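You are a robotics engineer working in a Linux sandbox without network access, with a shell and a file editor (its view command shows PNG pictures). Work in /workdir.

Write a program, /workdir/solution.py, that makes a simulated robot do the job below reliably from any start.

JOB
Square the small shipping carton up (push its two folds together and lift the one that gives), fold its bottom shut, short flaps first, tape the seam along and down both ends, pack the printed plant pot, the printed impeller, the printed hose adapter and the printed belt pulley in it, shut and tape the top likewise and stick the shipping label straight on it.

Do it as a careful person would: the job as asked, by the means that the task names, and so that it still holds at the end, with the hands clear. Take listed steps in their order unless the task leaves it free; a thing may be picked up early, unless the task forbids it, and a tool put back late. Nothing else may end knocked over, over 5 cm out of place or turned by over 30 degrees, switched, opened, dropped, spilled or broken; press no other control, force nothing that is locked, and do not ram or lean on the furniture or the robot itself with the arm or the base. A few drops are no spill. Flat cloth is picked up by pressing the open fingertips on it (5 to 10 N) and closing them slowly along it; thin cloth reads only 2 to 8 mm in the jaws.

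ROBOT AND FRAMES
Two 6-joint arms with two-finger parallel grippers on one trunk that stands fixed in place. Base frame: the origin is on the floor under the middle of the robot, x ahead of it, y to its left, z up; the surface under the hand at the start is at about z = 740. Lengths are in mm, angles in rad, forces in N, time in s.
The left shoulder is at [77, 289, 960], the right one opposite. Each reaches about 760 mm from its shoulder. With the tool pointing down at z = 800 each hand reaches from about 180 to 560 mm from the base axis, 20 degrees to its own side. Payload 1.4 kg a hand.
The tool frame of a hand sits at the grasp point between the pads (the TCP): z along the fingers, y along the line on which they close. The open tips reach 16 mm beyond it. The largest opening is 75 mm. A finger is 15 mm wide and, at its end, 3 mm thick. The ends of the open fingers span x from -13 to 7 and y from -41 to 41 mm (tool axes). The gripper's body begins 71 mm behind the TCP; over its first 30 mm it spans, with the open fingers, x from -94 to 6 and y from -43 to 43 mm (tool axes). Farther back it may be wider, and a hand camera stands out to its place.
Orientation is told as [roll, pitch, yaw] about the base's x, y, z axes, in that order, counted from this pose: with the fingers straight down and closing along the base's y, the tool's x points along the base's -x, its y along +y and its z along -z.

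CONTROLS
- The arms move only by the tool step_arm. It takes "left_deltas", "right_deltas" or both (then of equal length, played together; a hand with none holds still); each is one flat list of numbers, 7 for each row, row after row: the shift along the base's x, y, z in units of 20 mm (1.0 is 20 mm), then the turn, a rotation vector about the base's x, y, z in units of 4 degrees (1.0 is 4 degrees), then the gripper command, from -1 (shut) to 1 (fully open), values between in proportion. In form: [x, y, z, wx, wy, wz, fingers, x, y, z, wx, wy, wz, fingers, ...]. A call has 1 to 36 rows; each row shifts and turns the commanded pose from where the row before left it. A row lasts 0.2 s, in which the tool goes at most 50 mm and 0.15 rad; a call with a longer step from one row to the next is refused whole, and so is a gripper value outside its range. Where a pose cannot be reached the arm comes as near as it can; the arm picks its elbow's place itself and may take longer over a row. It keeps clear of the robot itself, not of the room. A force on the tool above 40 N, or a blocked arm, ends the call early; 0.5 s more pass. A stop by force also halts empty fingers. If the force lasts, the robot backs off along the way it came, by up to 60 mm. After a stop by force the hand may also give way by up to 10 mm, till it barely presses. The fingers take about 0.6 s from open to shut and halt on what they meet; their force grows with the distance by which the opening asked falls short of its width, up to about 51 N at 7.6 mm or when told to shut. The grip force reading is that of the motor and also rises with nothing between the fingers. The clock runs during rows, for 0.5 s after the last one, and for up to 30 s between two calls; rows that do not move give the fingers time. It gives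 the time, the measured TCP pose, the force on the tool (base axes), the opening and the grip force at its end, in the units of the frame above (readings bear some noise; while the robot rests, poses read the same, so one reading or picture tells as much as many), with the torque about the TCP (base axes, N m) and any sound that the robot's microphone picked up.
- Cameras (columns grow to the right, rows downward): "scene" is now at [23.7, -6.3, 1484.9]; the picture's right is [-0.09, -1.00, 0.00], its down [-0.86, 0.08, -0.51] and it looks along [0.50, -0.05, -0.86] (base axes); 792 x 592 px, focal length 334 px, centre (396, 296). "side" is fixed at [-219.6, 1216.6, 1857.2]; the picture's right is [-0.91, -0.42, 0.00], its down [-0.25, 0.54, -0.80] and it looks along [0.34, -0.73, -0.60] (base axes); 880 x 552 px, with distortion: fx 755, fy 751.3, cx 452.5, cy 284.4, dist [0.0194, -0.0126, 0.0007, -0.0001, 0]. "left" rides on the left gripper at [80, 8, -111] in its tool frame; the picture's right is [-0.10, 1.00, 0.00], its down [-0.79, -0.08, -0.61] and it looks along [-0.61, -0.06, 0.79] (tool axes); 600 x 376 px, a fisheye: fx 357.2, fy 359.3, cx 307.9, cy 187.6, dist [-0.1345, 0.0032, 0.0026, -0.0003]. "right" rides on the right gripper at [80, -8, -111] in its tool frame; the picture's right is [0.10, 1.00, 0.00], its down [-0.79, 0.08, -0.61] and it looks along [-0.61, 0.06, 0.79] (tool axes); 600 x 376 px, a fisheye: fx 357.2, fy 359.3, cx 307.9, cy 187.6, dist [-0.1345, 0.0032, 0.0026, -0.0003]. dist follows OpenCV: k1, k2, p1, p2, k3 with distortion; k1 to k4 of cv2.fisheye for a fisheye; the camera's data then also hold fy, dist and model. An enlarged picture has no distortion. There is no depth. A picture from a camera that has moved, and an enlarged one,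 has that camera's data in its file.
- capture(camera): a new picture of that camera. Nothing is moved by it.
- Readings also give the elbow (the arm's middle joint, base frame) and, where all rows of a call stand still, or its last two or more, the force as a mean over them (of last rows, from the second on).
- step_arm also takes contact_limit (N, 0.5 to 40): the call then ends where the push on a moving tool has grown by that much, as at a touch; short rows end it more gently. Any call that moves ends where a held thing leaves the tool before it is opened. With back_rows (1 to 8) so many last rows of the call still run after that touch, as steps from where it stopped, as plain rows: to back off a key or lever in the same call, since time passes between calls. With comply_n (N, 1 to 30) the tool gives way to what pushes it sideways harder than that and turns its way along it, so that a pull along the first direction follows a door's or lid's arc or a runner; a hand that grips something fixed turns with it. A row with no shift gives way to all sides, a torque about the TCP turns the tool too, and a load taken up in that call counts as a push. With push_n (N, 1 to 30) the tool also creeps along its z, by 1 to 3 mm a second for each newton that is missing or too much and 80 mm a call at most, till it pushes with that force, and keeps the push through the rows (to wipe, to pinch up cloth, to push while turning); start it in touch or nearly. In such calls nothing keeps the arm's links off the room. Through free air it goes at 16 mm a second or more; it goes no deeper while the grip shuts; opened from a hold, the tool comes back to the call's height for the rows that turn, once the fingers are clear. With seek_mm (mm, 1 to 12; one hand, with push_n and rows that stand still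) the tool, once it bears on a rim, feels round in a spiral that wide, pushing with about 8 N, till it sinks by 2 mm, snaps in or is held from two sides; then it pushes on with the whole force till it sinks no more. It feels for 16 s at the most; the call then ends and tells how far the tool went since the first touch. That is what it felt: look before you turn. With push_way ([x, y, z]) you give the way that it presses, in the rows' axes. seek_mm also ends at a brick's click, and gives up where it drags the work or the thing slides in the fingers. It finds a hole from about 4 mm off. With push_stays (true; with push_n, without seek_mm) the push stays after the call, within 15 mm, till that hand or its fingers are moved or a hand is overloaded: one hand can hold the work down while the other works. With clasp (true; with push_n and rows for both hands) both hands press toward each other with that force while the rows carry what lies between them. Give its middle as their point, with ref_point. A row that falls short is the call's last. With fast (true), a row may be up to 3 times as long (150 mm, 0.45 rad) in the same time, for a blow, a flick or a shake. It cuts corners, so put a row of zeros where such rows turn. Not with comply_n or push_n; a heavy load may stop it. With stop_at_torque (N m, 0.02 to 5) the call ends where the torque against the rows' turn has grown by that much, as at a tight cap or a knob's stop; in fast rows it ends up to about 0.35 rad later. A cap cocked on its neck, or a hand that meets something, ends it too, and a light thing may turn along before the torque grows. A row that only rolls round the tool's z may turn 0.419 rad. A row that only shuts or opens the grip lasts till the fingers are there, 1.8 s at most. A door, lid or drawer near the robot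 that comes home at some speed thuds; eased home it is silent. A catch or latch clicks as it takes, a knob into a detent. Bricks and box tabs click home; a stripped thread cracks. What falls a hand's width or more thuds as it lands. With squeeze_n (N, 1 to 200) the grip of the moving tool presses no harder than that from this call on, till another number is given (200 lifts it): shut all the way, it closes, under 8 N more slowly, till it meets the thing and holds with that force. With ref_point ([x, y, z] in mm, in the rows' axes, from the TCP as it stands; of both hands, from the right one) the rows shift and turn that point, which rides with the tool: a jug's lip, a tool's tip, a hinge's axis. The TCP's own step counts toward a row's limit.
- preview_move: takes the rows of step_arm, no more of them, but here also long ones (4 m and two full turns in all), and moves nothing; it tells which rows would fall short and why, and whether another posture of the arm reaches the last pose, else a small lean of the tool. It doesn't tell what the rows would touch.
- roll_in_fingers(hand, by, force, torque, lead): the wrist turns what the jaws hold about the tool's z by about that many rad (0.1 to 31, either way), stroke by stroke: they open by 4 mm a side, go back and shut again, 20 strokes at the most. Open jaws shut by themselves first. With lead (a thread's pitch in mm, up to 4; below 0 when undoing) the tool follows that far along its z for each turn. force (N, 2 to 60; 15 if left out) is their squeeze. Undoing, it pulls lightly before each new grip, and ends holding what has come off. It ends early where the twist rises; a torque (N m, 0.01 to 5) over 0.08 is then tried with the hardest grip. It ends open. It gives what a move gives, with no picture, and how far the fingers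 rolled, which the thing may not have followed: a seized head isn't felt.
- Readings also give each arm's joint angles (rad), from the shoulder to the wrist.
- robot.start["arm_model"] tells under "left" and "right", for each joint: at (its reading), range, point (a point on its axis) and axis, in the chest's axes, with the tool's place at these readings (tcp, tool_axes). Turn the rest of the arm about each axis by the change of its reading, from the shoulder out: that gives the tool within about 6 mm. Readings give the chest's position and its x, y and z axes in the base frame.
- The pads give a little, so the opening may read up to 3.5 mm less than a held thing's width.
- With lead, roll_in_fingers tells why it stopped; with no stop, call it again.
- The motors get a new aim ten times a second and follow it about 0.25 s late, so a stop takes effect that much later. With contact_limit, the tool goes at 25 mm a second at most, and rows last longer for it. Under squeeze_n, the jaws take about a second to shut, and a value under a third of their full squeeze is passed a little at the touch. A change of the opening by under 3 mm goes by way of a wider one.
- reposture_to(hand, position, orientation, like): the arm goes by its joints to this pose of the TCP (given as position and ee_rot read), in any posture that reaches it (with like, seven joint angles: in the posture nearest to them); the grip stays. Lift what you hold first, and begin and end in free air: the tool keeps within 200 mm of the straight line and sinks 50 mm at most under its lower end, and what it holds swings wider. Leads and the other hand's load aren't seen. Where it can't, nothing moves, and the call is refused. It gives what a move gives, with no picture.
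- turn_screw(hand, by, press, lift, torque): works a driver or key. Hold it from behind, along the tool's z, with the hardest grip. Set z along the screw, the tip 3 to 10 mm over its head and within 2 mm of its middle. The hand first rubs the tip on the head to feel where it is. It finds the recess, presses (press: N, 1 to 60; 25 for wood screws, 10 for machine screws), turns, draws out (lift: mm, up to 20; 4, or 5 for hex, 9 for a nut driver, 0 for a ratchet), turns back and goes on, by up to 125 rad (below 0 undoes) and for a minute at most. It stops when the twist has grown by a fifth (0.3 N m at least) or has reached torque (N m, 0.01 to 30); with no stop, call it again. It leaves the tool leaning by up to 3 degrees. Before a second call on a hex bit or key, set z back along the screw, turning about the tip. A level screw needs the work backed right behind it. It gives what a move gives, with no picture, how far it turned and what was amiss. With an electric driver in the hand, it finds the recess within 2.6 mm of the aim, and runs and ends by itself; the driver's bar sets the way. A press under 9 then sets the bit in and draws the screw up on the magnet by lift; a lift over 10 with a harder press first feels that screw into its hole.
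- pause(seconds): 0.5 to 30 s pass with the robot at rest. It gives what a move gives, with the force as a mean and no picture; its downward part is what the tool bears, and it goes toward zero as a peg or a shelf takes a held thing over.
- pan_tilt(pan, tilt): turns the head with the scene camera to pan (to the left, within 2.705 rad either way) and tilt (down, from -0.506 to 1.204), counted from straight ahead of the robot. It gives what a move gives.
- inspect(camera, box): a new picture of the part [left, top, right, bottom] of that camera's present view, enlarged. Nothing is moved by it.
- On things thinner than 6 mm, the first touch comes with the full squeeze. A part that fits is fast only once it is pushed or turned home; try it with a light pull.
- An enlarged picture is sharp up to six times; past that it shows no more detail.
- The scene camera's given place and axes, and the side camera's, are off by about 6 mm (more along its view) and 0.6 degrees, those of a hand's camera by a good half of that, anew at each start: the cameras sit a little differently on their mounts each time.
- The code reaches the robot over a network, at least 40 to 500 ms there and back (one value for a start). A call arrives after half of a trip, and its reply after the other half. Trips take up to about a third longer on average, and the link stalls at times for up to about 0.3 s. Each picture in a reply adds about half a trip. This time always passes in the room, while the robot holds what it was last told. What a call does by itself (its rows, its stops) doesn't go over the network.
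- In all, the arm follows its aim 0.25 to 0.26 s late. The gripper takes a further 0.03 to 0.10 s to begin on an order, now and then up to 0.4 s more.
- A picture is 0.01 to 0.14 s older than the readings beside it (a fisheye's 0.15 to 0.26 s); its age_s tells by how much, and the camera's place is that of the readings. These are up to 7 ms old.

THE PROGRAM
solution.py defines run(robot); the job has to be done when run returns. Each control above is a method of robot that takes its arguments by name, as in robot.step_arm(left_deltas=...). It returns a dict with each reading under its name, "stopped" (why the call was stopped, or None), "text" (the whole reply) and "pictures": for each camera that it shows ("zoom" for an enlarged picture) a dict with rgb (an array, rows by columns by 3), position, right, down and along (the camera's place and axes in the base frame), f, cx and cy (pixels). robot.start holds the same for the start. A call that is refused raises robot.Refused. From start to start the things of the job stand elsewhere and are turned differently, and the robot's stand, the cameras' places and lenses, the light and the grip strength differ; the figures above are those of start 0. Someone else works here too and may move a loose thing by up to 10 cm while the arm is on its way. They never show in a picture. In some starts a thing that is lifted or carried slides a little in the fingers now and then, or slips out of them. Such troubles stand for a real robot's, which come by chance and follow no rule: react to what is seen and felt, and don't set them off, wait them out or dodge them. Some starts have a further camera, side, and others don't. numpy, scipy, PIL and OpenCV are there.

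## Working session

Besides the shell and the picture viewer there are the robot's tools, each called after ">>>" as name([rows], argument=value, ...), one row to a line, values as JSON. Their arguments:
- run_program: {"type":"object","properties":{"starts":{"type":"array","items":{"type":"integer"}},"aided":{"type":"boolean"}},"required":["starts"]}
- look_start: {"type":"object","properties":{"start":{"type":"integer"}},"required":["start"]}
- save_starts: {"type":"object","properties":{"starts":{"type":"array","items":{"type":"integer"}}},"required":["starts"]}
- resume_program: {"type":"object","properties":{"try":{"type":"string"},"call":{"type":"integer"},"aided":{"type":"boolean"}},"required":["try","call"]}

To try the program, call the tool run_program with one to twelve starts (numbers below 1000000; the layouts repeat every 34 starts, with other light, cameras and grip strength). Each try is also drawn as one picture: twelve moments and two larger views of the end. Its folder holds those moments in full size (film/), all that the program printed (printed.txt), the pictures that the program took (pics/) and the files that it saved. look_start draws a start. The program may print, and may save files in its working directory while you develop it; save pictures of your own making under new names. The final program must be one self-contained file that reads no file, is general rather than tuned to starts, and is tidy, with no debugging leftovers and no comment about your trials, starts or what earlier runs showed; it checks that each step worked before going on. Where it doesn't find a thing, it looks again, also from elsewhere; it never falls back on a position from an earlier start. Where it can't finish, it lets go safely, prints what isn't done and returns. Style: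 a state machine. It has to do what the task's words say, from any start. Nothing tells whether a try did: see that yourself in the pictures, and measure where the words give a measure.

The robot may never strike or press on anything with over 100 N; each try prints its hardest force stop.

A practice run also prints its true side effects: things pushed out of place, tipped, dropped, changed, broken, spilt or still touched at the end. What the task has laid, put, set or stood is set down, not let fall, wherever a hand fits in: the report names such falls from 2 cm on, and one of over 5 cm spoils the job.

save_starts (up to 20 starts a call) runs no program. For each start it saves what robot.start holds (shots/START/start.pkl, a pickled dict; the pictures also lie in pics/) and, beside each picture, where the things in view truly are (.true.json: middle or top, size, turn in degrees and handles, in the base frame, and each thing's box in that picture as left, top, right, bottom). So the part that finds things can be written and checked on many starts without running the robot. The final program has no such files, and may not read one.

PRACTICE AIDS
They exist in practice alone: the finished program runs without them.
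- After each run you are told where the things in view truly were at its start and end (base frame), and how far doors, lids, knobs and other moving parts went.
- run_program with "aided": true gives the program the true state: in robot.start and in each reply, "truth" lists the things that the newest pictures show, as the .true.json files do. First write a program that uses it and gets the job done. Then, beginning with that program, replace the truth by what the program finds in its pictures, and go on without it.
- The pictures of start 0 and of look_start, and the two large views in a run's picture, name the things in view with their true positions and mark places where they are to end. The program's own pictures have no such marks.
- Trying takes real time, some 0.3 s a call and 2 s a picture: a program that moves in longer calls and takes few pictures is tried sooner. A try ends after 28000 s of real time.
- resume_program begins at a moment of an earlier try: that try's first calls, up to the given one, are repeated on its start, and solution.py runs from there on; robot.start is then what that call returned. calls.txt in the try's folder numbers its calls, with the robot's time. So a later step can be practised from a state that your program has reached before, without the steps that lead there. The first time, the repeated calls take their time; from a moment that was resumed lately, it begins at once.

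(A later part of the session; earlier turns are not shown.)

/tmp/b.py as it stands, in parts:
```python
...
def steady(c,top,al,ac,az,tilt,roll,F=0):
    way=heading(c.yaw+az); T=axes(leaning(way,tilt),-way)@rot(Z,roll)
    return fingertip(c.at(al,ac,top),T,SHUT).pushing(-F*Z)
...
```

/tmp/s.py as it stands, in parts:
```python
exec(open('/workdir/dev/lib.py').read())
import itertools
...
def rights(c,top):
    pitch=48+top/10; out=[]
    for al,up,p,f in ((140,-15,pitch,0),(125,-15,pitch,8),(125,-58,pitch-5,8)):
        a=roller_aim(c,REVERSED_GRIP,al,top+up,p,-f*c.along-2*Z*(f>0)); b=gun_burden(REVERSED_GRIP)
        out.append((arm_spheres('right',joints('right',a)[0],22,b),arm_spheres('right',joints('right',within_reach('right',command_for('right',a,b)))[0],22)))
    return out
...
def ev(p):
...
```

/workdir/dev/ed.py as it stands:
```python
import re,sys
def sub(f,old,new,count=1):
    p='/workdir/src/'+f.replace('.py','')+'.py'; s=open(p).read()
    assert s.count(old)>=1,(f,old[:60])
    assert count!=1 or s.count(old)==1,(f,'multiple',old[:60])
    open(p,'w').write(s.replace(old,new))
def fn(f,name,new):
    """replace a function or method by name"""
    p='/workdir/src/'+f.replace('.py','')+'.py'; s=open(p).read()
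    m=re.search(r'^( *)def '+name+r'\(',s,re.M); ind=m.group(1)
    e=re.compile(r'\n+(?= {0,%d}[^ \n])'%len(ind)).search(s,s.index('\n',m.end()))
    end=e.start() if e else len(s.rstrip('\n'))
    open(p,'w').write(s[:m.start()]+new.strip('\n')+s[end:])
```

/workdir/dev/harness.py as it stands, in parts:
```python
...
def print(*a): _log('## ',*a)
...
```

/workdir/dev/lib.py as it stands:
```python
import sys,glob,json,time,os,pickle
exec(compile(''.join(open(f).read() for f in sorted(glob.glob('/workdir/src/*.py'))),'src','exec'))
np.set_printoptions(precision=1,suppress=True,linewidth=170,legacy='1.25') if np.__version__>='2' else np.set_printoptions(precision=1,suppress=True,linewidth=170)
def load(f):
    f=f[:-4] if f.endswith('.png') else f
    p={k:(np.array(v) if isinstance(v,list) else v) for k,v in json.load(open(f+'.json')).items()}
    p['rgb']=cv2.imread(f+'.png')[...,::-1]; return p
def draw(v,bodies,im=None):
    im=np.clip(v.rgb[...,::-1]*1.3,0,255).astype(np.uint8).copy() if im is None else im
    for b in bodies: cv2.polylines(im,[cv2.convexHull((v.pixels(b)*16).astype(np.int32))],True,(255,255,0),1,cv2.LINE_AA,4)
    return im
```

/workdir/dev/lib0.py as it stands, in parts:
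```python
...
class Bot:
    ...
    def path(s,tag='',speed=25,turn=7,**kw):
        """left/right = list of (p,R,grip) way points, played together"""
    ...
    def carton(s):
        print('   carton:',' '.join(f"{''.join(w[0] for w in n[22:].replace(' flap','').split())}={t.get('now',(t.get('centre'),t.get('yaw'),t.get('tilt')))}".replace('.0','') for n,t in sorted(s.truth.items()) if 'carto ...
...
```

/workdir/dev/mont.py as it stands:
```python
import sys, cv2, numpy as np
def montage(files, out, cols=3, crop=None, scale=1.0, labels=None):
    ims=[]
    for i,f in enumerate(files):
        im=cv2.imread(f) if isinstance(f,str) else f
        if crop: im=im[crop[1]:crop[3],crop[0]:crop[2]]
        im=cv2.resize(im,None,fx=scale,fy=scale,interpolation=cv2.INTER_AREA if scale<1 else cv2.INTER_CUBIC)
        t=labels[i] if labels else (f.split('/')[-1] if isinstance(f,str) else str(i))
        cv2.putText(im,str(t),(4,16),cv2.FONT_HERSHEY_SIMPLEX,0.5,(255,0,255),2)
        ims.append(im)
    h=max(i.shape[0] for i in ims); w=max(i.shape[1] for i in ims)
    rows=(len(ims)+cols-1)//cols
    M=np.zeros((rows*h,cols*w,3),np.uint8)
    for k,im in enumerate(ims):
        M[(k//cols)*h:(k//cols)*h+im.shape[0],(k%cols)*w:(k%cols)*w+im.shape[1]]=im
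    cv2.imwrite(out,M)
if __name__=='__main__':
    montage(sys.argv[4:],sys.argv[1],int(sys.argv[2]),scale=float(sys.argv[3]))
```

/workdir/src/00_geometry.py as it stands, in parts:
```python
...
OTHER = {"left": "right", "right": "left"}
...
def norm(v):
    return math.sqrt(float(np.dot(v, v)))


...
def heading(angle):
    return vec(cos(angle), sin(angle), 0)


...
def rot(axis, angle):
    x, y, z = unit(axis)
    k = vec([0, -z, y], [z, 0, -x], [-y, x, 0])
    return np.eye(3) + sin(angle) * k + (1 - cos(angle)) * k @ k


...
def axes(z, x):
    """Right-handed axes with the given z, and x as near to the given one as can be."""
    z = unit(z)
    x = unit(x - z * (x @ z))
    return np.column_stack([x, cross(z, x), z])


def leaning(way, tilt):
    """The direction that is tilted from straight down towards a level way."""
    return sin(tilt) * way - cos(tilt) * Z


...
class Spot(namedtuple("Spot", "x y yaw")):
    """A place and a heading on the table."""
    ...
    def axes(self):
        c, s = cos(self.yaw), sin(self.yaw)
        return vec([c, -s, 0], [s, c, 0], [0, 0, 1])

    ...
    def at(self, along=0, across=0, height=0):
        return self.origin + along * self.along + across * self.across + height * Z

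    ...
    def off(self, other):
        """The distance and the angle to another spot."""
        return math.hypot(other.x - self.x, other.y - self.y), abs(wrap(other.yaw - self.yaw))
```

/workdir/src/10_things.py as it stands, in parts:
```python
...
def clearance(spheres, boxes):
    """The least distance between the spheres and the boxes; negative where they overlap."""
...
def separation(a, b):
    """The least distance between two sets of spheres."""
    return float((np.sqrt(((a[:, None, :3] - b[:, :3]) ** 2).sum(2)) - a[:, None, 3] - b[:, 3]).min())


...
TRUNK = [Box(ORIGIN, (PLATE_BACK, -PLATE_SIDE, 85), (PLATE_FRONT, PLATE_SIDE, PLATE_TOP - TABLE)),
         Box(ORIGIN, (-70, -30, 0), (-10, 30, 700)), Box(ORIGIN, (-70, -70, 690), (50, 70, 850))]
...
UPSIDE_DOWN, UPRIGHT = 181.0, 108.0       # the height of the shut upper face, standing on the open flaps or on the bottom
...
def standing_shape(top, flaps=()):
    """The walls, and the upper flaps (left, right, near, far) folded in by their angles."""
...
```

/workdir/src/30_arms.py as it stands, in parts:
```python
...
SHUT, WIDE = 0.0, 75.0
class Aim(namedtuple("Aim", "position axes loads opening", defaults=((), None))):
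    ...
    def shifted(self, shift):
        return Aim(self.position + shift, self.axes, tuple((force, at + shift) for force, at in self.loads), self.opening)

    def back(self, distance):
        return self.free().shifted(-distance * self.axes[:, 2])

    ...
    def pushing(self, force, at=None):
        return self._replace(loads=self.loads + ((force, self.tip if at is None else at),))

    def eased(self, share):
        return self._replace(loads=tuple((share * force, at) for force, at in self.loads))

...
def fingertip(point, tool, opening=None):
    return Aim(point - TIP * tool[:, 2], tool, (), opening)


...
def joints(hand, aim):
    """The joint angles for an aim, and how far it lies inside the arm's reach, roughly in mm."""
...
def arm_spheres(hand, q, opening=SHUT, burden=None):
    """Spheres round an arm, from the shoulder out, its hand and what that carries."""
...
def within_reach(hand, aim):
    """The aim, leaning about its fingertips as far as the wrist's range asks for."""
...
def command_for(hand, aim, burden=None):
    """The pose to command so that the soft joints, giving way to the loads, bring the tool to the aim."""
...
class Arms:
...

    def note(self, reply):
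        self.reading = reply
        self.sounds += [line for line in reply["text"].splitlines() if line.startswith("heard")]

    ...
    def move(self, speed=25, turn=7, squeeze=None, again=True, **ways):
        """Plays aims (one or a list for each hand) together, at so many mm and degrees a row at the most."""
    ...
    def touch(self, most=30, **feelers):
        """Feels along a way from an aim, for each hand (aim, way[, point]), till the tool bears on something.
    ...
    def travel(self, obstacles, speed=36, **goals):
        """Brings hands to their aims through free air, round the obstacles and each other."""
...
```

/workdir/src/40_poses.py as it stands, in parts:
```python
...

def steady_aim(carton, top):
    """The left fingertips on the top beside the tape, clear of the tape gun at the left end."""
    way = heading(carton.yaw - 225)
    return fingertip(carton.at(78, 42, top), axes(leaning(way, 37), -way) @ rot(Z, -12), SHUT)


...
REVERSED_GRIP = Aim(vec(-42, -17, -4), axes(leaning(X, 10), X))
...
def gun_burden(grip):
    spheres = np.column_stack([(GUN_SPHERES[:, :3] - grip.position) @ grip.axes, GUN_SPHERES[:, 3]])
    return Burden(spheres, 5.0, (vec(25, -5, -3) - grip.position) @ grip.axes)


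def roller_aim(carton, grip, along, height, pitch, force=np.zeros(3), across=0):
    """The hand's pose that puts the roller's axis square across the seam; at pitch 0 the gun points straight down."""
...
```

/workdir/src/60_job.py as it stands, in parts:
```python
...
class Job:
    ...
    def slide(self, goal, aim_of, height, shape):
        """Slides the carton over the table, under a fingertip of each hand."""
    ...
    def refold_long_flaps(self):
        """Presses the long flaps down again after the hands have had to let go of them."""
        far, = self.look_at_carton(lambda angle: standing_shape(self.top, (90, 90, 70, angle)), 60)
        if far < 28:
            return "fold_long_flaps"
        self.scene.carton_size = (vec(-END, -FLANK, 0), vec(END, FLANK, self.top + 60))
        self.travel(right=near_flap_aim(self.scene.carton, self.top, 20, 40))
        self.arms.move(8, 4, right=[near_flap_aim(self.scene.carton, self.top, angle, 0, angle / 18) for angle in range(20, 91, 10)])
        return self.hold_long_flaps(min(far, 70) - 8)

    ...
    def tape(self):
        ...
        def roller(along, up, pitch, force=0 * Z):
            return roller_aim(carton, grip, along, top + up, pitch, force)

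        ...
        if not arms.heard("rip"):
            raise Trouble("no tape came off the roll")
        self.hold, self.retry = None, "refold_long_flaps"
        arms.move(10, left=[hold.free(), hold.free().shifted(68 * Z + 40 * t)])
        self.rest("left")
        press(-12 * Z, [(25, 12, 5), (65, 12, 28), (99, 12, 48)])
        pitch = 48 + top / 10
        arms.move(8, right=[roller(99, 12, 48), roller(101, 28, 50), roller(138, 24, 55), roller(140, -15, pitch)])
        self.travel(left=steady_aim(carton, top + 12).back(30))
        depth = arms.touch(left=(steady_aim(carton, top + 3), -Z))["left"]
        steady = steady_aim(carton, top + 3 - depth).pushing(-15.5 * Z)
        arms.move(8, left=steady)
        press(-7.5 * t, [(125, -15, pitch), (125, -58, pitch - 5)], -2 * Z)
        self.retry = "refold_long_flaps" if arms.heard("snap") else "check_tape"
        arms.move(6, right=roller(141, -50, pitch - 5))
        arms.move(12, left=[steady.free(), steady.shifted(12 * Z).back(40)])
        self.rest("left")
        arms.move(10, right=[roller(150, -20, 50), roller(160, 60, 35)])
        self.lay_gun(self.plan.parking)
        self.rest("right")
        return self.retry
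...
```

```bash
cd /workdir && cat >> /tmp/s.py <<'EOF'
EOF
python3 - <<'EOF'
s=open('/tmp/s.py').read()
s=s[:s.index('P=list')]
s+='''
P=list(itertools.product((42,55,66,78),(33,),(-60,-52,-45,-37,-30,-22,-15),(31,34,37,40,42),(-28,-14,0,14)))
with Pool(2) as pool: O=[o for o in pool.map(ev,P,20) if o and o[1]>=6]
best=0
for o in sorted(O,key=lambda o:(-o[2],-o[4])):
    if o[4]>best: best=o[4]; print(o)
for p in ((66,33,-37,40,-28),):
  for dp in (-5,0,5,10):
    for dy in (0,):
      for c in cartons+[Spot(450,-70,144),Spot(480,-70,144)]:
        out=[]
        for top in (UPSIDE_DOWN,UPRIGHT):
            al,ac,head,tilt,roll=p; way=heading(c.yaw-180+head)
            a=fingertip(c.at(al,ac,top),axes(leaning(way,tilt),-way)@rot(Z,roll),SHUT)
            s2=arm_spheres('left',joints('left',within_reach('left',command_for('left',a.pushing(-15*Z))))[0]); b=gun_burden(REVERSED_GRIP)
            for al,up,pp,f in ((140,-15,0,0),(125,-15,0,8),(125,-58,-5,8)):
                r=roller_aim(c,REVERSED_GRIP,al,top+up,48+top/10+dp+pp,-f*c.along-2*Z*(f>0)); q,sp=joints('right',command_for('right',r,b))
                out.append('%d/t%d/r%d'%(separation(s2,arm_spheres('right',q,22)),clearance(arm_spheres('right',joints('right',r)[0],22,b),TRUNK),sp))
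        print(dp,tuple(c),*out)
'''
open('/tmp/s.py','w').write(s)
EOF
python3 /tmp/s.py
```

```text
((66, 33, -30, 42, -28), 6, 28, 96, 7.6, 11, 11.0)
((78, 33, -37, 42, -28), 6, 26, 92, 8.6, 10, 13.0)
((78, 33, -37, 40, -28), 6, 22, 86, 9.0, 10, 13.5)
((78, 33, -45, 42, -14), 9, 19, 80, 9.4, 9, 14.1)
((78, 33, -45, 42, -28), 13, 16, 74, 10.3, 8, 15.2)
((78, 33, -45, 40, -28), 12, 13, 69, 10.7, 7, 15.8)
((78, 33, -52, 42, -14), 13, 11, 64, 11.1, 7, 16.3)
((78, 33, -52, 42, -28), 7, 9, 57, 11.7, 5, 17.5)
-5 (477, -44, 136) 20/t73/r151 57/t81/r133 65/t80/r141 44/t65/r114 59/t71/r130 50/t56/r108
-5 (450, -70, 139) 57/t53/r142 80/t62/r129 65/t67/r134 74/t42/r100 62/t52/r116 51/t33/r90
-5 (490, -60, 139) 38/t81/r140 73/t82/r151 68/t82/r133 62/t68/r100 60/t75/r114 56/t56/r90
-5 (450, -70, 144) 85/t46/r135 81/t57/r124 67/t65/r109 77/t40/r89 65/t49/r100 55/t27/r75
-5 (480, -70, 144) 76/t73/r131 79/t83/r128 71/t81/r114 70/t57/r86 63/t62/r100 59/t47/r72
0 (477, -44, 136) 16/t66/r136 54/t74/r127 57/t71/r132 45/t48/r103 68/t55/r116 53/t40/r97
0 (450, -70, 139) 57/t46/r124 74/t55/r122 59/t57/r118 75/t33/r85 71/t37/r99 54/t16/r76
0 (490, -60, 139) 36/t74/r123 72/t81/r134 61/t74/r117 60/t51/r86 68/t59/r99 57/t40/r78
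0 (450, -70, 144) 87/t37/r115 77/t48/r121 63/t55/r107 92/t30/r72 74/t35/r85 58/t10/r59
0 (480, -70, 144) 75/t64/r111 81/t75/r123 64/t64/r102 86/t39/r69 72/t45/r82 61/t31/r56
5 (477, -44, 136) 17/t61/r120 55/t68/r122 52/t54/r116 41/t31/r90 73/t39/r101 57/t23/r85
5 (450, -70, 139) 55/t38/r105 67/t48/r115 55/t42/r99 74/t19/r70 74/t20/r82 59/t0/r62
5 (490, -60, 139) 38/t67/r105 71/t76/r114 56/t57/r99 61/t34/r71 78/t42/r83 61/t22/r64
5 (450, -70, 144) 86/t30/r93 70/t40/r104 58/t41/r85 96/t19/r54 77/t19/r65 63/t-6/r42
5 (480, -70, 144) 78/t56/r90 73/t67/r100 59/t46/r81 95/t22/r51 80/t28/r62 64/t13/r40
10 (477, -44, 136) 16/t53/r103 54/t57/r110 50/t37/r98 42/t15/r77 64/t20/r86 50/t4/r72
10 (450, -70, 139) 57/t32/r85 62/t42/r92 53/t24/r79 72/t2/r54 66/t2/r63 55/t-11/r47
10 (490, -60, 139) 38/t54/r86 64/t59/r93 53/t39/r80 62/t16/r56 69/t22/r65 55/t4/r50
10 (450, -70, 144) 87/t23/r71 65/t34/r79 57/t24/r62 90/t2/r36 69/t2/r45 59/t-23/r25
10 (480, -70, 144) 77/t50/r68 67/t51/r76 57/t28/r59 94/t4/r33 71/t11/r42 58/t-6/r23
```

```bash
cd /workdir && python3 - <<'EOF'
s=open('/tmp/s.py').read()
s=s[:s.index('P=list')].replace('((140,-15,pitch,0),(125,-15,pitch,8),(125,-58,pitch-5,8))','((125,-15,pitch,3.5),(125,-15,pitch,8),(125,-58,pitch-5,8),(141,-50,pitch-5,0))')
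s+='''
P=list(itertools.product((20,32,44,56,68,78),(0,15,28,40),(-60,-52,-45,-37,-30,-22,-15),(25,28,31,34,37,40),(-25,-12,0,14)))
with Pool(2) as pool: O=[o for o in pool.map(ev,P,20) if o and o[1]>=10 and o[2]>=10 and o[3]>35]
for ac in (0,15,28,40):
  for al in (20,32,44,56,68,78):
    print(*sorted([o for o in O if o[0][:2]==(al,ac)],key=lambda o:-o[4])[:1])
'''
open('/tmp/s.py','w').write(s)
EOF
python3 /tmp/s.py
```

```text
((20, 0, -37, 40, 0), 21, 12, 54, 6.5, 99, 9.2)
((32, 0, -45, 40, 0), 15, 10, 52, 7.3, 15, 10.7)
((44, 0, -30, 31, 0), 11, 10, 51, 8.0, 15, 11.8)



((20, 15, -37, 37, 14), 19, 10, 49, 6.6, 99, 9.3)
((32, 15, -37, 40, -25), 16, 12, 52, 7.6, 13, 10.9)
((44, 15, -45, 40, -12), 16, 12, 52, 8.5, 13, 12.2)
((56, 15, -60, 40, 14), 11, 10, 48, 9.5, 11, 14.0)


((20, 28, -37, 40, 0), 15, 11, 49, 6.8, 99, 9.5)
((32, 28, -45, 40, 0), 12, 10, 45, 7.9, 14, 11.1)
((44, 28, -45, 40, -12), 14, 13, 48, 8.6, 12, 12.5)
((56, 28, -52, 40, -12), 11, 10, 44, 10.3, 10, 14.9)
((68, 28, -52, 40, -25), 13, 13, 47, 11.2, 6, 16.9)
((78, 28, -60, 40, -12), 12, 12, 44, 11.6, 2, 19.7)
((20, 40, -30, 40, -25), 12, 14, 47, 7.1, 14, 9.8)
((32, 40, -37, 40, -25), 11, 14, 45, 8.0, 13, 11.3)
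((44, 40, -45, 40, -12), 11, 14, 45, 8.9, 12, 12.7)
((56, 40, -45, 37, -25), 10, 11, 41, 10.5, 9, 15.2)
((68, 40, -52, 40, -25), 10, 15, 43, 11.3, 6, 17.3)
((78, 40, -52, 34, -25), 10, 10, 39, 11.8, 0, 21.2)
```

```bash
cd /workdir && python3 - <<'EOF'
s=open('/tmp/s.py').read()
s=s[:s.index('P=list')]
s+='''
for p in ((60,20,-53,40,-8),(60,20,-53,40,0),(60,20,-50,40,-15),(58,20,-50,39,-10),(62,22,-54,40,-10),(60,20,-57,40,0)): print(ev(p))
'''
open('/tmp/s2.py','w').write(s)
EOF
python3 /tmp/s2.py
cat > /tmp/e.py <<'EOF'
import sys; sys.path.insert(0,'/workdir/dev')
from ed import *
fn('40_poses','steady_aim','''def steady_aim(carton, top):
    """The left fingertips on the top near the seam, clear of the tape gun at the left end."""
    way = heading(carton.yaw - 233)
    return fingertip(carton.at(60, 20, top), axes(leaning(way, 40), -way) @ rot(Z, -8), SHUT)
''')
sub('60_job','''        steady = steady_aim(carton, top + 3 - depth).pushing(-15.5 * Z)
        arms.move(8, left=steady)
''','''        steady = steady_aim(carton, top + 3 - depth).pushing(-15 * Z)
        arms.move(8, left=[steady.eased(.4), steady], right=[roller(129, -15, pitch, -2 * t), roller(125, -15, pitch, -3.5 * t)])
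''')
EOF
python3 /tmp/e.py;  ./mk check_tape '_zooms(job,job.scene.carton.at(40,0,170),300,200,222)'
```

```text
((60, 20, -53, 40, -8), 13, 12, 50, 10.1, 10, 14.8)
((60, 20, -53, 40, 0), 11, 15, 55, 9.5, 11, 14.0)
((60, 20, -50, 40, -15), 13, 14, 52, 10.0, 10, 14.6)
((58, 20, -50, 39, -10), 12, 12, 51, 9.8, 10, 14.4)
((62, 22, -54, 40, -10), 14, 11, 48, 10.6, 9, 15.5)
((60, 20, -57, 40, 0), 14, 10, 46, 10.3, 9, 15.1)
09:43:46
```

>>> resume_program(try="098_start14", call=164, aided=true)

```text
start 14: the program ran to its end; ended at 459 s after 59 calls; force stops 0; side effects: none; picture: runs/107_start14/film.png
truly, at the start (base frame, mm): small shipping carton middle [505.0, 58.0, 742.0], turned -78.0 degrees; printed plant pot middle [425.0, 374.0, 764.0], turned 14.0 degrees; small shipping carton inside top [462.0, 49.0, 818.0], turned -78.0 degrees; printed impeller middle [378.0, 241.0, 753.0], turned -127.0 degrees; printed hose adapter middle [444.0, -263.0, 759.0], turned 175.0 degrees; printed belt pulley middle [408.0, -430.0, 751.0], turned 77.0 degrees; shipping label middle [545.0, 311.0, 815.0], turned -74.0 degrees; small shipping carton back bottom flap middle [449.0, -106.0, 751.0], turned to 0.0 degrees (shut 90.0, open 0.0); small shipping carton front bottom flap middle [418.0, 41.0, 742.0], turned to 0.0 degrees (shut 90.0, open 0.0); small shipping carton left bottom flap middle [415.0, 76.0, 748.0], turned to 0.0 degrees (shut 90.0, open 0.0); small shipping carton back wall middle [536.0, -88.0, 751.0], turned to 178.0 degrees (shut 90.0, open 0.0); small shipping carton left wall middle [498.0, 93.0, 748.0], turned to 2.0 degrees (shut 90.0, open 0.0); small shipping carton back top flap middle [623.0, -70.0, 751.0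], turned to 0.0 degrees (shut 90.0, open 0.0); small shipping carton left top flap middle [581.0, 110.0, 748.0], turned to 0.0 degrees (shut 90.0, open 0.0); small shipping carton front top flap middle [592.0, 76.0, 742.0], turned to 0.0 degrees (shut 90.0, open 0.0); label feeder middle [570.0, 318.0, 777.0], turned -74.0 degrees
truly, at the end (base frame, mm): small shipping carton middle [423.0, -97.0, 866.0], turned -46.0 degrees; printed plant pot middle [425.0, 374.0, 764.0], turned 14.0 degrees; small shipping carton inside top [478.0, -44.0, 911.0], turned -46.0 degrees; printed impeller middle [389.0, 290.0, 753.0], turned -178.0 degrees; printed hose adapter middle [389.0, -322.0, 759.0], turned 121.0 degrees; printed belt pulley middle [408.0, -430.0, 751.0], turned 77.0 degrees; shipping label middle [545.0, 311.0, 815.0], turned -74.0 degrees; small shipping carton front bottom flap middle [450.0, -70.0, 916.0], turned to 91.2 degrees (shut 90.0, open 0.0); small shipping carton right bottom flap middle [530.0, -97.0, 904.0], turned to 104.2 degrees (shut 90.0, open 0.0); small shipping carton right wall middle [556.0, -124.0, 866.0], turned to 89.9 degrees (shut 90.0, open 0.0); small shipping carton back bottom flap middle [506.0, -17.0, 917.0], turned to 90.9 degrees (shut 90.0, open 0.0); small shipping carton left bottom flap middle [426.0, 10.0, 904.0], turned to 103.7 degrees (shut 90.0, open 0.0)
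truly, parts that move: small shipping carton back bottom flap turns from 90 (shut) to 0 (open) degrees: 0 at the start, 0 to 90.9 on the way, 90.9 at the end; small shipping carton front bottom flap turns from 90 (shut) to 0 (open) degrees: 0 at the start, 0 to 91.2 on the way, 91.2 at the end; small shipping carton left bottom flap turns from 90 (shut) to 0 (open) degrees: 0 at the start, 0 to 104.2 on the way, 103.7 at the end; small shipping carton back wall turns from 90 (shut) to 0 (open) degrees: 178 at the start, 90.1 to 178 on the way, 90.1 at the end; small shipping carton left wall turns from 90 (shut) to 0 (open) degrees: 2 at the start, 2 to 89.9 on the way, 89.9 at the end; small shipping carton back top flap turns from 90 (shut) to 0 (open) degrees: 0 at the start, 0 to 1.5 on the way, 1.5 at the end; small shipping carton left top flap turns from 90 (shut) to 0 (open) degrees: 0 at the start, 0 to 0.3 on the way, 0.3 at the end; small shipping carton front top flap turns from 90 (shut) to 0 (open) degrees: 0 at the start, 0 to 3.9 on the way, 1.2 at the end
```

```bash
cd /workdir && ./lg 107 start14 '#18[5-9]' | grep -v "heard: rip" | sed 's/ w0.0//g;s/ w2[12]..//g;s/ in [0-9].*//' | cut -c1-120; ls runs/107_start14/z_*
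```

```text
=== /workdir/runs/107_start14
#185 367s tape:691 m |r 649,-203,1032 e3,-1,0 F-3,0,-4
#186 371s tape:693 m |l 428,-2,917 e-2,3,-5 F-1,3,18 w59.7 |r 627,-180,1027 e-23,15,4 F-5,-4,-6
#187 372s tape:693 m |l 428,-2,917 e-2,3,-5 F0,2,18 w59.7 |r 613,-178,1045 e-3,4,1 F11,-7,-4
#188 374s tape:693 m |l 428,-2,917 e-2,3,-5 F-1,2,18 w59.7 |r 609,-176,1081 e0,1,-2 F17,-6,-5
#189 378s tape:694 m |l 427,-1,916 e-3,5,-6 F2,1,17 w59.7 |r 614,-182,1090 e4,0,4 F-5,0,-7
#190 381s tape:695 m |r 594,-160,1126 e5,-1,1 F3,1,0
#191 385s tape:700 m |r 593,-162,1114 e0,-3,-3 F3,0,9
#192 388s tape:700 m |r 551,-119,1118 e7,-6,3 F-1,-2,8
#193 392s tape:704 m |l 400,21,987 e-2,-2,-3 F1,-1,-1 w59.7
#194 395s tape:705 m |l 394,299,1223 e0,-1,3 F1,-1,0 w59.7
#195 400s tape:706 m |r 459,-21,1140 e11,1,14 F3,0,7
#196 402s tape:706 m |r 456,-21,1139 e2,-2,0 F-4,-2,0
#197 407s tape:706 m |r 375,61,1122 e2,-6,2 F-1,-2,5
#198 411s tape:706 m |r 312,126,1082 e0,-8,-3 F1,-2,8
#199 417s tape:708 m |r 253,192,1005 e2,4,6 F0,0,1
   ! left hand out of reach, approached as far as the arm can: row 16 (row 16: the arm would meet the other arm; short b
#200 421s tape:709 m |l 454,37,964 e0,0,0 F-7,3,-2
##  tape: the move ended early: a pose was out of reach
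== recover call 200
   ! left hand out of reach, approached as far as the arm can: row 4 (row 4: the arm would meet the other arm; short by 
#202 425s draw_back:120 m |l 452,43,993 e0,0,0 F-2,0,-1
#203 427s draw_back:120 m |r 247,186,1043 e2,0,-8 F1,0,-7
   > zoom #204 C 423,-97,866 y-46.0 t90
#205 431s let_go:101 m |l 395,299,1220 e2,-1,0 F1,0,2
   > zoom #206 C 423,-97,866 y-46.0 t90
   > resync left 2,-1,0 -> 0,-1,-1 time_s: 432.5 left_position: [378.4, 298.8, 1223.3] left_ee_
   ! heard: snap
#208 438s let_go:101 m |r 396,-299,1228 e2,1,8 F1,2,-2
   > zoom #209 C 423,-97,866 y-46.0 t90
   > resync right 2,1,8 -> 3,1,8 time_s: 439.8 left_position: [378.3, 299.3, 1223.3] left_ee_
#211 445s lay_gun:327 m |r 534,-408,825 e2,0,5 F-10,1,-5
   > zoom #212 C 423,-97,866 y-46.0 t90
#213 447s lay_gun:328 m |r 534,-409,772 e2,-1,8 F-15,1,-2
   > zoom #214 C 423,-97,866 y-46.0 t90
#215 449s lay_gun:329 m |r 538,-414,768 e6,-5,19 F0,0,0
   > zoom #216 C 423,-97,866 y-46.0 t90
#217 451s lay_gun:331 m |r 539,-413,765 e7,-5,16 F9,0,3
   > zoom #218 C 423,-97,866 y-46.0 t90
#219 452s lay_gun:332 m |r 539,-410,761 e7,-1,13 F0,0,2 w55.8
   > zoom #220 C 423,-97,866 y-46.0 t90
#221 454s lay_gun:333 m |r 530,-408,823 e-2,0,-6 F-7,1,-2 w55.8
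   > zoom #222 C 423,-97,866 y-46.0 t90
#223 458s let_go:107 m |l 394,299,1220 e0,-1,0 F0,0,-1 |r 394,-301,1219 e0,-1,-1 F1,-1,0 w55.8
== stopped
runs/107_start14/z_204.png
runs/107_start14/z_206.png
runs/107_start14/z_209.png
runs/107_start14/z_212.png
runs/107_start14/z_214.png
runs/107_start14/z_216.png
runs/107_start14/z_218.png
runs/107_start14/z_220.png
runs/107_start14/z_222.png
```

```bash
cd /workdir && cat > /tmp/s3.py <<'EOF'
exec(open('/workdir/dev/lib.py').read())
b=gun_burden(REVERSED_GRIP)
top=UPSIDE_DOWN
for c in (Spot(478,-44,134),Spot(478,-44,139),Spot(455,-70,139),Spot(478,-44,143)):
  for up in (0,20):
    o=[]
    for al,u,p,f in ((140,-15,66,0),(129,-15,66,2),(125,-15,66,3.5),(140,-35,64,0),(140,-50,61,0)):
        r=roller_aim(c,REVERSED_GRIP,al,top+u+up,p,-f*c.along)
        sr=arm_spheres('right',joints('right',command_for('right',r,b))[0],22)
        for l in (steady_aim(c,top+12).back(30),steady_aim(c,top).pushing(-15*Z)):
            sl=arm_spheres('left',joints('left',command_for('left',l))[0])
            d=np.linalg.norm(sl[:,None,:3]-sr[None,:,:3],axis=2)-sl[:,None,3]-sr[None,:,3]
            i,j=np.unravel_index(d.argmin(),d.shape); o.append('%d(%d,%d)'%(d.min(),i,j))
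        o.append('|')
    print(tuple(c),up,roller_aim(c,REVERSED_GRIP,140,top-15+up,66).tip,*o)
EOF
python3 /tmp/s3.py; grep -h "^plan" runs/091*/log.txt | cut -c1-70
```

```text
(478, -44, 134) 0 [ 289.6  179.6 1010.8] 3(3,37) -11(3,37) | 17(3,37) 0(3,37) | 25(3,37) 7(3,37) | 13(3,37) -3(3,37) | 21(3,37) 3(3,37) |
(478, -44, 134) 20 [ 289.6  179.6 1030.8] -2(3,37) -14(3,37) | 10(3,37) -4(3,37) | 19(3,37) 2(3,37) | 4(3,37) -10(3,37) | 11(3,37) -4(3,37) |
(478, -44, 139) 0 [ 270.8  162.3 1010.8] 34(3,37) 19(3,37) | 46(3,37) 27(3,37) | 53(3,37) 34(3,37) | 43(2,32) 26(3,37) | 49(2,32) 32(3,37) |
(478, -44, 139) 20 [ 270.8  162.3 1030.8] 28(3,37) 15(3,37) | 39(3,37) 23(3,37) | 46(3,37) 28(3,37) | 35(3,37) 19(3,37) | 41(2,32) 24(3,37) |
(455, -70, 139) 0 [ 247.8  136.3 1010.8] 58(2,32) 42(3,37) | 69(3,37) 50(3,37) | 75(3,37) 55(3,37) | 66(2,32) 49(3,37) | 71(2,32) 54(3,37) |
(455, -70, 139) 20 [ 247.8  136.3 1030.8] 51(3,37) 37(3,37) | 61(3,37) 44(3,37) | 68(3,37) 49(3,37) | 58(2,32) 42(3,37) | 63(2,32) 47(3,37) |
(478, -44, 143) 0 [ 256.9  147.3 1010.8] 59(2,32) 43(3,37) | 69(3,37) 51(3,37) | 76(3,37) 56(3,37) | 66(2,32) 50(3,37) | 71(2,32) 55(3,37) |
(478, -44, 143) 20 [ 256.9  147.3 1030.8] 53(3,37) 39(3,37) | 63(3,37) 46(3,37) | 69(3,37) 51(3,37) | 58(2,32) 43(3,37) | 64(2,32) 48(3,37) |
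plan 470,-60,90 378,-40,90 446,-80,135 464,-507,-130 bench 247,392,0 b
plan 446,0,90 402,-20,90 446,-80,135 542,-381,45 bench 297,440,0 board
plan 446,-20,90 378,20,90 446,-80,135 395,-495,-130 bench 248,392,0 bo
plan 484,-20,90 432,0,90 476,-60,135 542,-450,-100 bench 346,394,0 boa
plan 470,20,90 394,20,90 446,-80,135 530,-417,-107 bench 298,442,0 boa
plan 476,40,90 386,-20,90 446,-80,135 530,-405,-107 bench 296,442,0 bo
plan 470,20,90 386,-40,90 446,-80,135 530,-417,-107 bench 297,442,0 bo
plan 446,-20,90 386,-40,90 446,-80,135 542,-405,45 bench 246,443,0 boa
plan 484,80,90 438,0,90 476,-60,135 383,-384,-92 bench 345,442,0 board
plan 498,0,90 438,0,90 476,-60,135 554,-438,-93 bench 346,394,0 board 
plan 522,-20,90 416,20,90 446,-80,135 338,-438,-93 bench 297,392,0 boa
plan 484,-60,90 394,40,90 446,-80,135 473,-507,-130 bench 247,392,0 bo
```

```bash
cd /workdir && cat > /tmp/e.py <<'EOF'
import sys; sys.path.insert(0,'/workdir/dev')
from ed import *
fn('40_poses','steady_aim','''def steady_aim(carton, top, skew=53):
    """The left fingertips on the top near the seam, clear of the tape gun. More skew makes the arm stiffer, but lowers its elbow."""
    way = heading(carton.yaw + 180 - skew)
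    return fingertip(carton.at(np.interp(skew, (29, 53), (48, 60)), 20, top), axes(leaning(way, 40), -way) @ rot(Z, -8), SHUT)
''')
sub('60_job','''        self.travel(left=steady_aim(carton, top + 12).back(30))
        depth = arms.touch(left=(steady_aim(carton, top + 3), -Z))["left"]
        steady = steady_aim(carton, top + 3 - depth).pushing(-15 * Z)
''','''        steadying = [steady_aim(carton, top + 3, skew) for skew in (53, 47, 41, 35, 29)]
        steady = next((aim for aim in steadying if arms.room_for("left", aim) > 15), steadying[-1])
        self.travel(left=steady.shifted(9 * Z).back(30))
        steady = steady.shifted(-arms.touch(left=(steady, -Z))["left"] * Z).pushing(-15 * Z)
''')
sub('30_arms','''    def note(self, reply):''','''    def room_for(self, hand, aim):
        """How far an arm at an aim keeps from the other one as that was last told, which is what the robot goes by."""
        other = OTHER[hand]
        return separation(arm_spheres(hand, joints(hand, aim)[0]), arm_spheres(other, joints(other, self.command[other])[0], self.opening[other]))

    def note(self, reply):''')
EOF
python3 /tmp/e.py; grep -n "def spheres" -A3 src/30_arms.py; grep -n "\.spheres(" src/*.py;  ./mk check_tape '_zooms(job,job.scene.carton.at(40,0,170),300,200,222)'
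```

```text
191:    def spheres(self, hand):
192-        return arm_spheres(hand, joints(hand, self.pose(hand))[0], max(0, min(WIDE, self.width(hand))), self.burden[hand])
193-
194-    def room_for(self, hand, aim):
src/20_vision.py:374:            view.hide_spheres(self.arms.spheres(hand))
09:47:44
```

>>> resume_program(try="098_start14", call=164, aided=true)

```text
start 14: the program ran to its end; ended at 462 s after 61 calls; force stops 0; side effects: order gun is still touched; picture: runs/108_start14/film.png
truly, at the start (base frame, mm): small shipping carton middle [505.0, 58.0, 742.0], turned -78.0 degrees; printed plant pot middle [425.0, 374.0, 764.0], turned 14.0 degrees; small shipping carton inside top [462.0, 49.0, 818.0], turned -78.0 degrees; printed impeller middle [378.0, 241.0, 753.0], turned -127.0 degrees; printed hose adapter middle [444.0, -263.0, 759.0], turned 175.0 degrees; printed belt pulley middle [408.0, -430.0, 751.0], turned 77.0 degrees; shipping label middle [545.0, 311.0, 815.0], turned -74.0 degrees; small shipping carton back bottom flap middle [449.0, -106.0, 751.0], turned to 0.0 degrees (shut 90.0, open 0.0); small shipping carton front bottom flap middle [418.0, 41.0, 742.0], turned to 0.0 degrees (shut 90.0, open 0.0); small shipping carton left bottom flap middle [415.0, 76.0, 748.0], turned to 0.0 degrees (shut 90.0, open 0.0); small shipping carton back wall middle [536.0, -88.0, 751.0], turned to 178.0 degrees (shut 90.0, open 0.0); small shipping carton left wall middle [498.0, 93.0, 748.0], turned to 2.0 degrees (shut 90.0, open 0.0); small shipping carton back top flap middle [623.0, -70.0, 751.0], turned to 0.0 degrees (shut 90.0, open 0.0); small shipping carton left top flap middle [581.0, 110.0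, 748.0], turned to 0.0 degrees (shut 90.0, open 0.0); small shipping carton front top flap middle [592.0, 76.0, 742.0], turned to 0.0 degrees (shut 90.0, open 0.0); label feeder middle [570.0, 318.0, 777.0], turned -74.0 degrees
truly, at the end (base frame, mm): small shipping carton middle [437.0, -104.0, 866.0], turned -41.0 degrees; printed plant pot middle [425.0, 374.0, 764.0], turned 14.0 degrees; small shipping carton inside top [488.0, -46.0, 911.0], turned -41.0 degrees; printed impeller middle [389.0, 290.0, 753.0], turned -178.0 degrees; printed hose adapter middle [389.0, -322.0, 759.0], turned 121.0 degrees; printed belt pulley middle [408.0, -430.0, 751.0], turned 77.0 degrees; shipping label middle [545.0, 311.0, 815.0], turned -74.0 degrees; red tape gun middle [548.0, -445.0, 829.0], turned -97.0 degrees; small shipping carton right wall middle [572.0, -120.0, 866.0], turned to 89.9 degrees (shut 90.0, open 0.0); small shipping carton right bottom flap middle [544.0, -96.0, 904.0], turned to 104.1 degrees (shut 90.0, open 0.0); small shipping carton front top flap middle [438.0, -104.0, 778.0], turned to 0.6 degrees (shut 90.0, open 0.0); small shipping carton front bottom flap middle [463.0, -75.0, 916.0], turned to 91.1 degrees (shut 90.0, open 0.0); small shipping carton back bottom flap middle [514.0, -17.0, 916.0], turned to 91.2 degrees (shut 90.0, open 0.0); small shipping carton back wall middle [539.0, 11.0, 866.0], turned to 90.1 degrees (shut 90.0, open 0.0); small shipping carton back top flap middle [539.0, 11.0, 778.0], turned to 1.0 degrees (shut 90.0, open 0.0); small shipping carton left bottom flap middle [432.0, 3.0, 904.0], turned to 103.6 degrees (shut 90.0, open 0.0)
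truly, parts that move: small shipping carton back bottom flap turns from 90 (shut) to 0 (open) degrees: 0 at the start, 0 to 91.2 on the way, 91.2 at the end; small shipping carton front bottom flap turns from 90 (shut) to 0 (open) degrees: 0 at the start, 0 to 91.2 on the way, 91.1 at the end; small shipping carton left bottom flap turns from 90 (shut) to 0 (open) degrees: 0 at the start, 0 to 104.1 on the way, 103.6 at the end; small shipping carton back wall turns from 90 (shut) to 0 (open) degrees: 178 at the start, 90.1 to 178 on the way, 90.1 at the end; small shipping carton left wall turns from 90 (shut) to 0 (open) degrees: 2 at the start, 2 to 89.9 on the way, 89.9 at the end; small shipping carton back top flap turns from 90 (shut) to 0 (open) degrees: 0 at the start, 0 to 1.4 on the way, 1 at the end; small shipping carton left top flap turns from 90 (shut) to 0 (open) degrees: 0 at the start, 0 to 0.3 on the way, 0.3 at the end; small shipping carton front top flap turns from 90 (shut) to 0 (open) degrees: 0 at the start, 0 to 3.5 on the way, 0.6 at the end
```

```bash
cd /workdir && ./lg 108 start14 '#19[8-9]' | grep -v "heard: rip" | sed 's/ w0.0//g;s/ w2[12]..//g;s/ in [0-9].*//' | cut -c1-120; cd runs/108_start14; ls z_*; python3 ../../dev/mont.py ../../view/a.png 3 0.7 $(ls z_* | sed -n '4,12p')
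```

```text
=== /workdir/runs/108_start14
#198 410s tape:706 m |r 382,66,1121 e5,-5,2 F2,0,8
#199 414s tape:706 m |r 319,131,1080 e2,-7,-2 F1,-4,6
#200 421s tape:708 m |r 258,196,1000 e3,2,3 F2,1,-2
   > zoom #201 C 423,-97,866 y-46.0 t90
#202 424s tape:711 m |l 452,23,960 e0,0,4 F-9,5,-2
   > zoom #203 C 423,-97,866 y-46.0 t90
#204 427s tape:712 m |l 458,4,920 e0,-1,6 F-6,3,0
   > zoom #205 C 423,-97,866 y-46.0 t90
#206 428s tape:712 m |l 459,3,919 e1,-1,9 F1,0,4
   > zoom #207 C 424,-97,866 y-46.0 t90
#208 431s tape:713 m |l 458,6,916 e0,2,-4 F-4,1,10 |r 269,183,996 e2,-4,2 F-2,6,-5
   > zoom #209 C 424,-97,866 y-46.0 t90
#210 433s tape:714 m |r 273,179,991 e3,-9,-3 F-4,2,-4
   > zoom #211 C 428,-100,866 y-45.0 t90
#212 435s tape:714 m |r 276,174,986 e1,-9,-7 F-5,-2,-3
   > zoom #213 C 437,-104,866 y-43.0 t90
#214 437s tape:714 m |r 283,165,965 e-2,-4,-2 F-6,6,-2
   > zoom #215 C 440,-106,866 y-42.0 t90
#216 440s tape:716 m |r 275,177,976 e3,1,0 F0,-2,-4
   > zoom #217 C 440,-106,866 y-42.0 t90
#218 444s tape:717 m |l 450,29,959 e-1,0,-3 F-6,1,-5
   > zoom #219 C 437,-104,866 y-41.0 t90
#220 447s tape:718 m |l 394,298,1222 e0,-2,2 F2,0,3
   > zoom #221 C 437,-104,866 y-41.0 t90
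   ! heard: snap
#222 452s tape:719 m |r 304,148,1146 e2,4,0 F1,9,-3
   > zoom #223 C 437,-104,866 y-41.0 t90
#225 462s lay_gun:327 m |r 536,-410,824 e4,-1,5 F7,0,-3
== stopped
z_201.png
z_203.png
z_205.png
z_207.png
z_209.png
z_211.png
z_213.png
z_215.png
z_217.png
z_219.png
z_221.png
z_223.png
```

View /workdir/view/a.png

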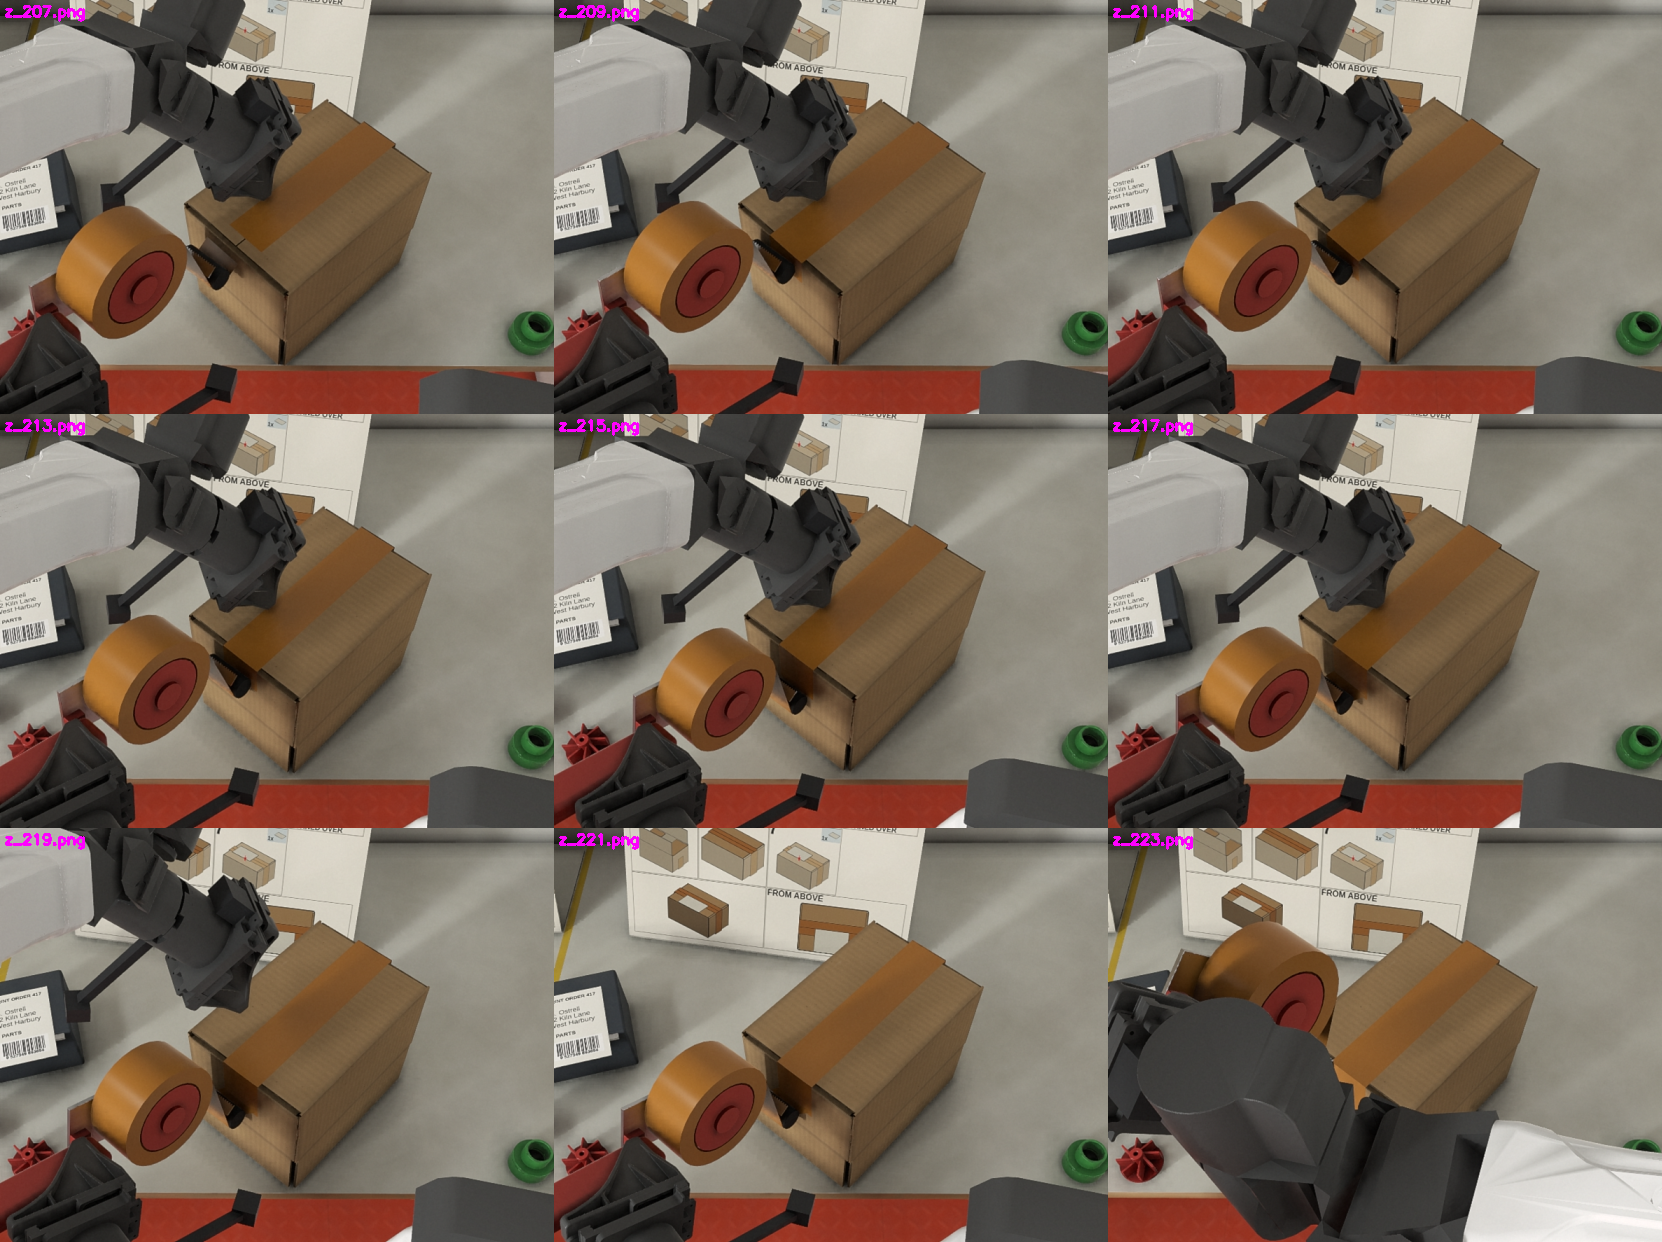

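```bash
cd /workdir && cat > /tmp/e.py <<'EOF'
import sys; sys.path.insert(0,'/workdir/dev')
from ed import *
sub('60_job','''        if far < 28:
            return "fold_long_flaps"
''','''        distance, angle = self.scene.carton.off(self.plan.taping)
        if angle > 10 or distance > 45:
            self.slide(self.plan.taping, slide_aim, self.top, standing_shape(self.top))
            return "refold_long_flaps"
        if far < 28:
            return "fold_long_flaps"
''')
EOF
python3 /tmp/e.py; grep -n "def off" -A4 src/00_geometry.py; ./mk none; cat sm
```

```text
151:    def off(self, other):
152-        """The distance and the angle to another spot."""
153-        return math.hypot(other.x - self.x, other.y - self.y), abs(wrap(other.yaw - self.yaw))
154-
155-
09:51:55
#!/bin/bash
# sm run...   one-line-per-state summary
for r in "$@"; do for d in /workdir/runs/${r}_*; do echo "=== $(basename $d): $(grep -o '^== [a-zA-Z_]*' $d/log.txt | cut -c4- | sed 's/crease_short_flaps/C/;s/spread_long_flaps/spl/;s/spread_short_flaps/sps/;s/fold_short_flaps/S/;s/fold_long_flaps/L/;s/make_room/mr/;s/survey/sv/;s/turn_over/to/;s/stand_up/su/;s/fetch_gun/fg/;s/check_tape/ct/;s/spread_flaps/sp/;s/return_gun/rg/;s/fetch_label/fl/;s/stick_label/sl/;s/smooth_label/sm/;s/recover/!/' | tr '\n' ' ')"
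awk '/^#[0-9]/{n=$1} /^## |Error|stopped in/{print "    " n, substr($0,1,150)}' $d/log.txt | head -${N:-7}; done; done
```

```bash
cd /workdir && cat > /tmp/e.py <<'EOF'
import sys; sys.path.insert(0,'/workdir/dev')
from ed import *
sub('60_job','''        if angle > 10 or distance > 45:
            self.slide(self.plan.taping, slide_aim, self.top, standing_shape(self.top))
            return "refold_long_flaps"
        if far < 28:
            return "fold_long_flaps"
''','''        if far < 28 and angle < 25:
            return "fold_long_flaps"
        if angle > 10 or distance > 45:
            self.slide(self.plan.taping, slide_aim, self.top, standing_shape(self.top))
            return "refold_long_flaps"
''')
EOF
python3 /tmp/e.py; ./mk none
```

```text
09:52:11
```

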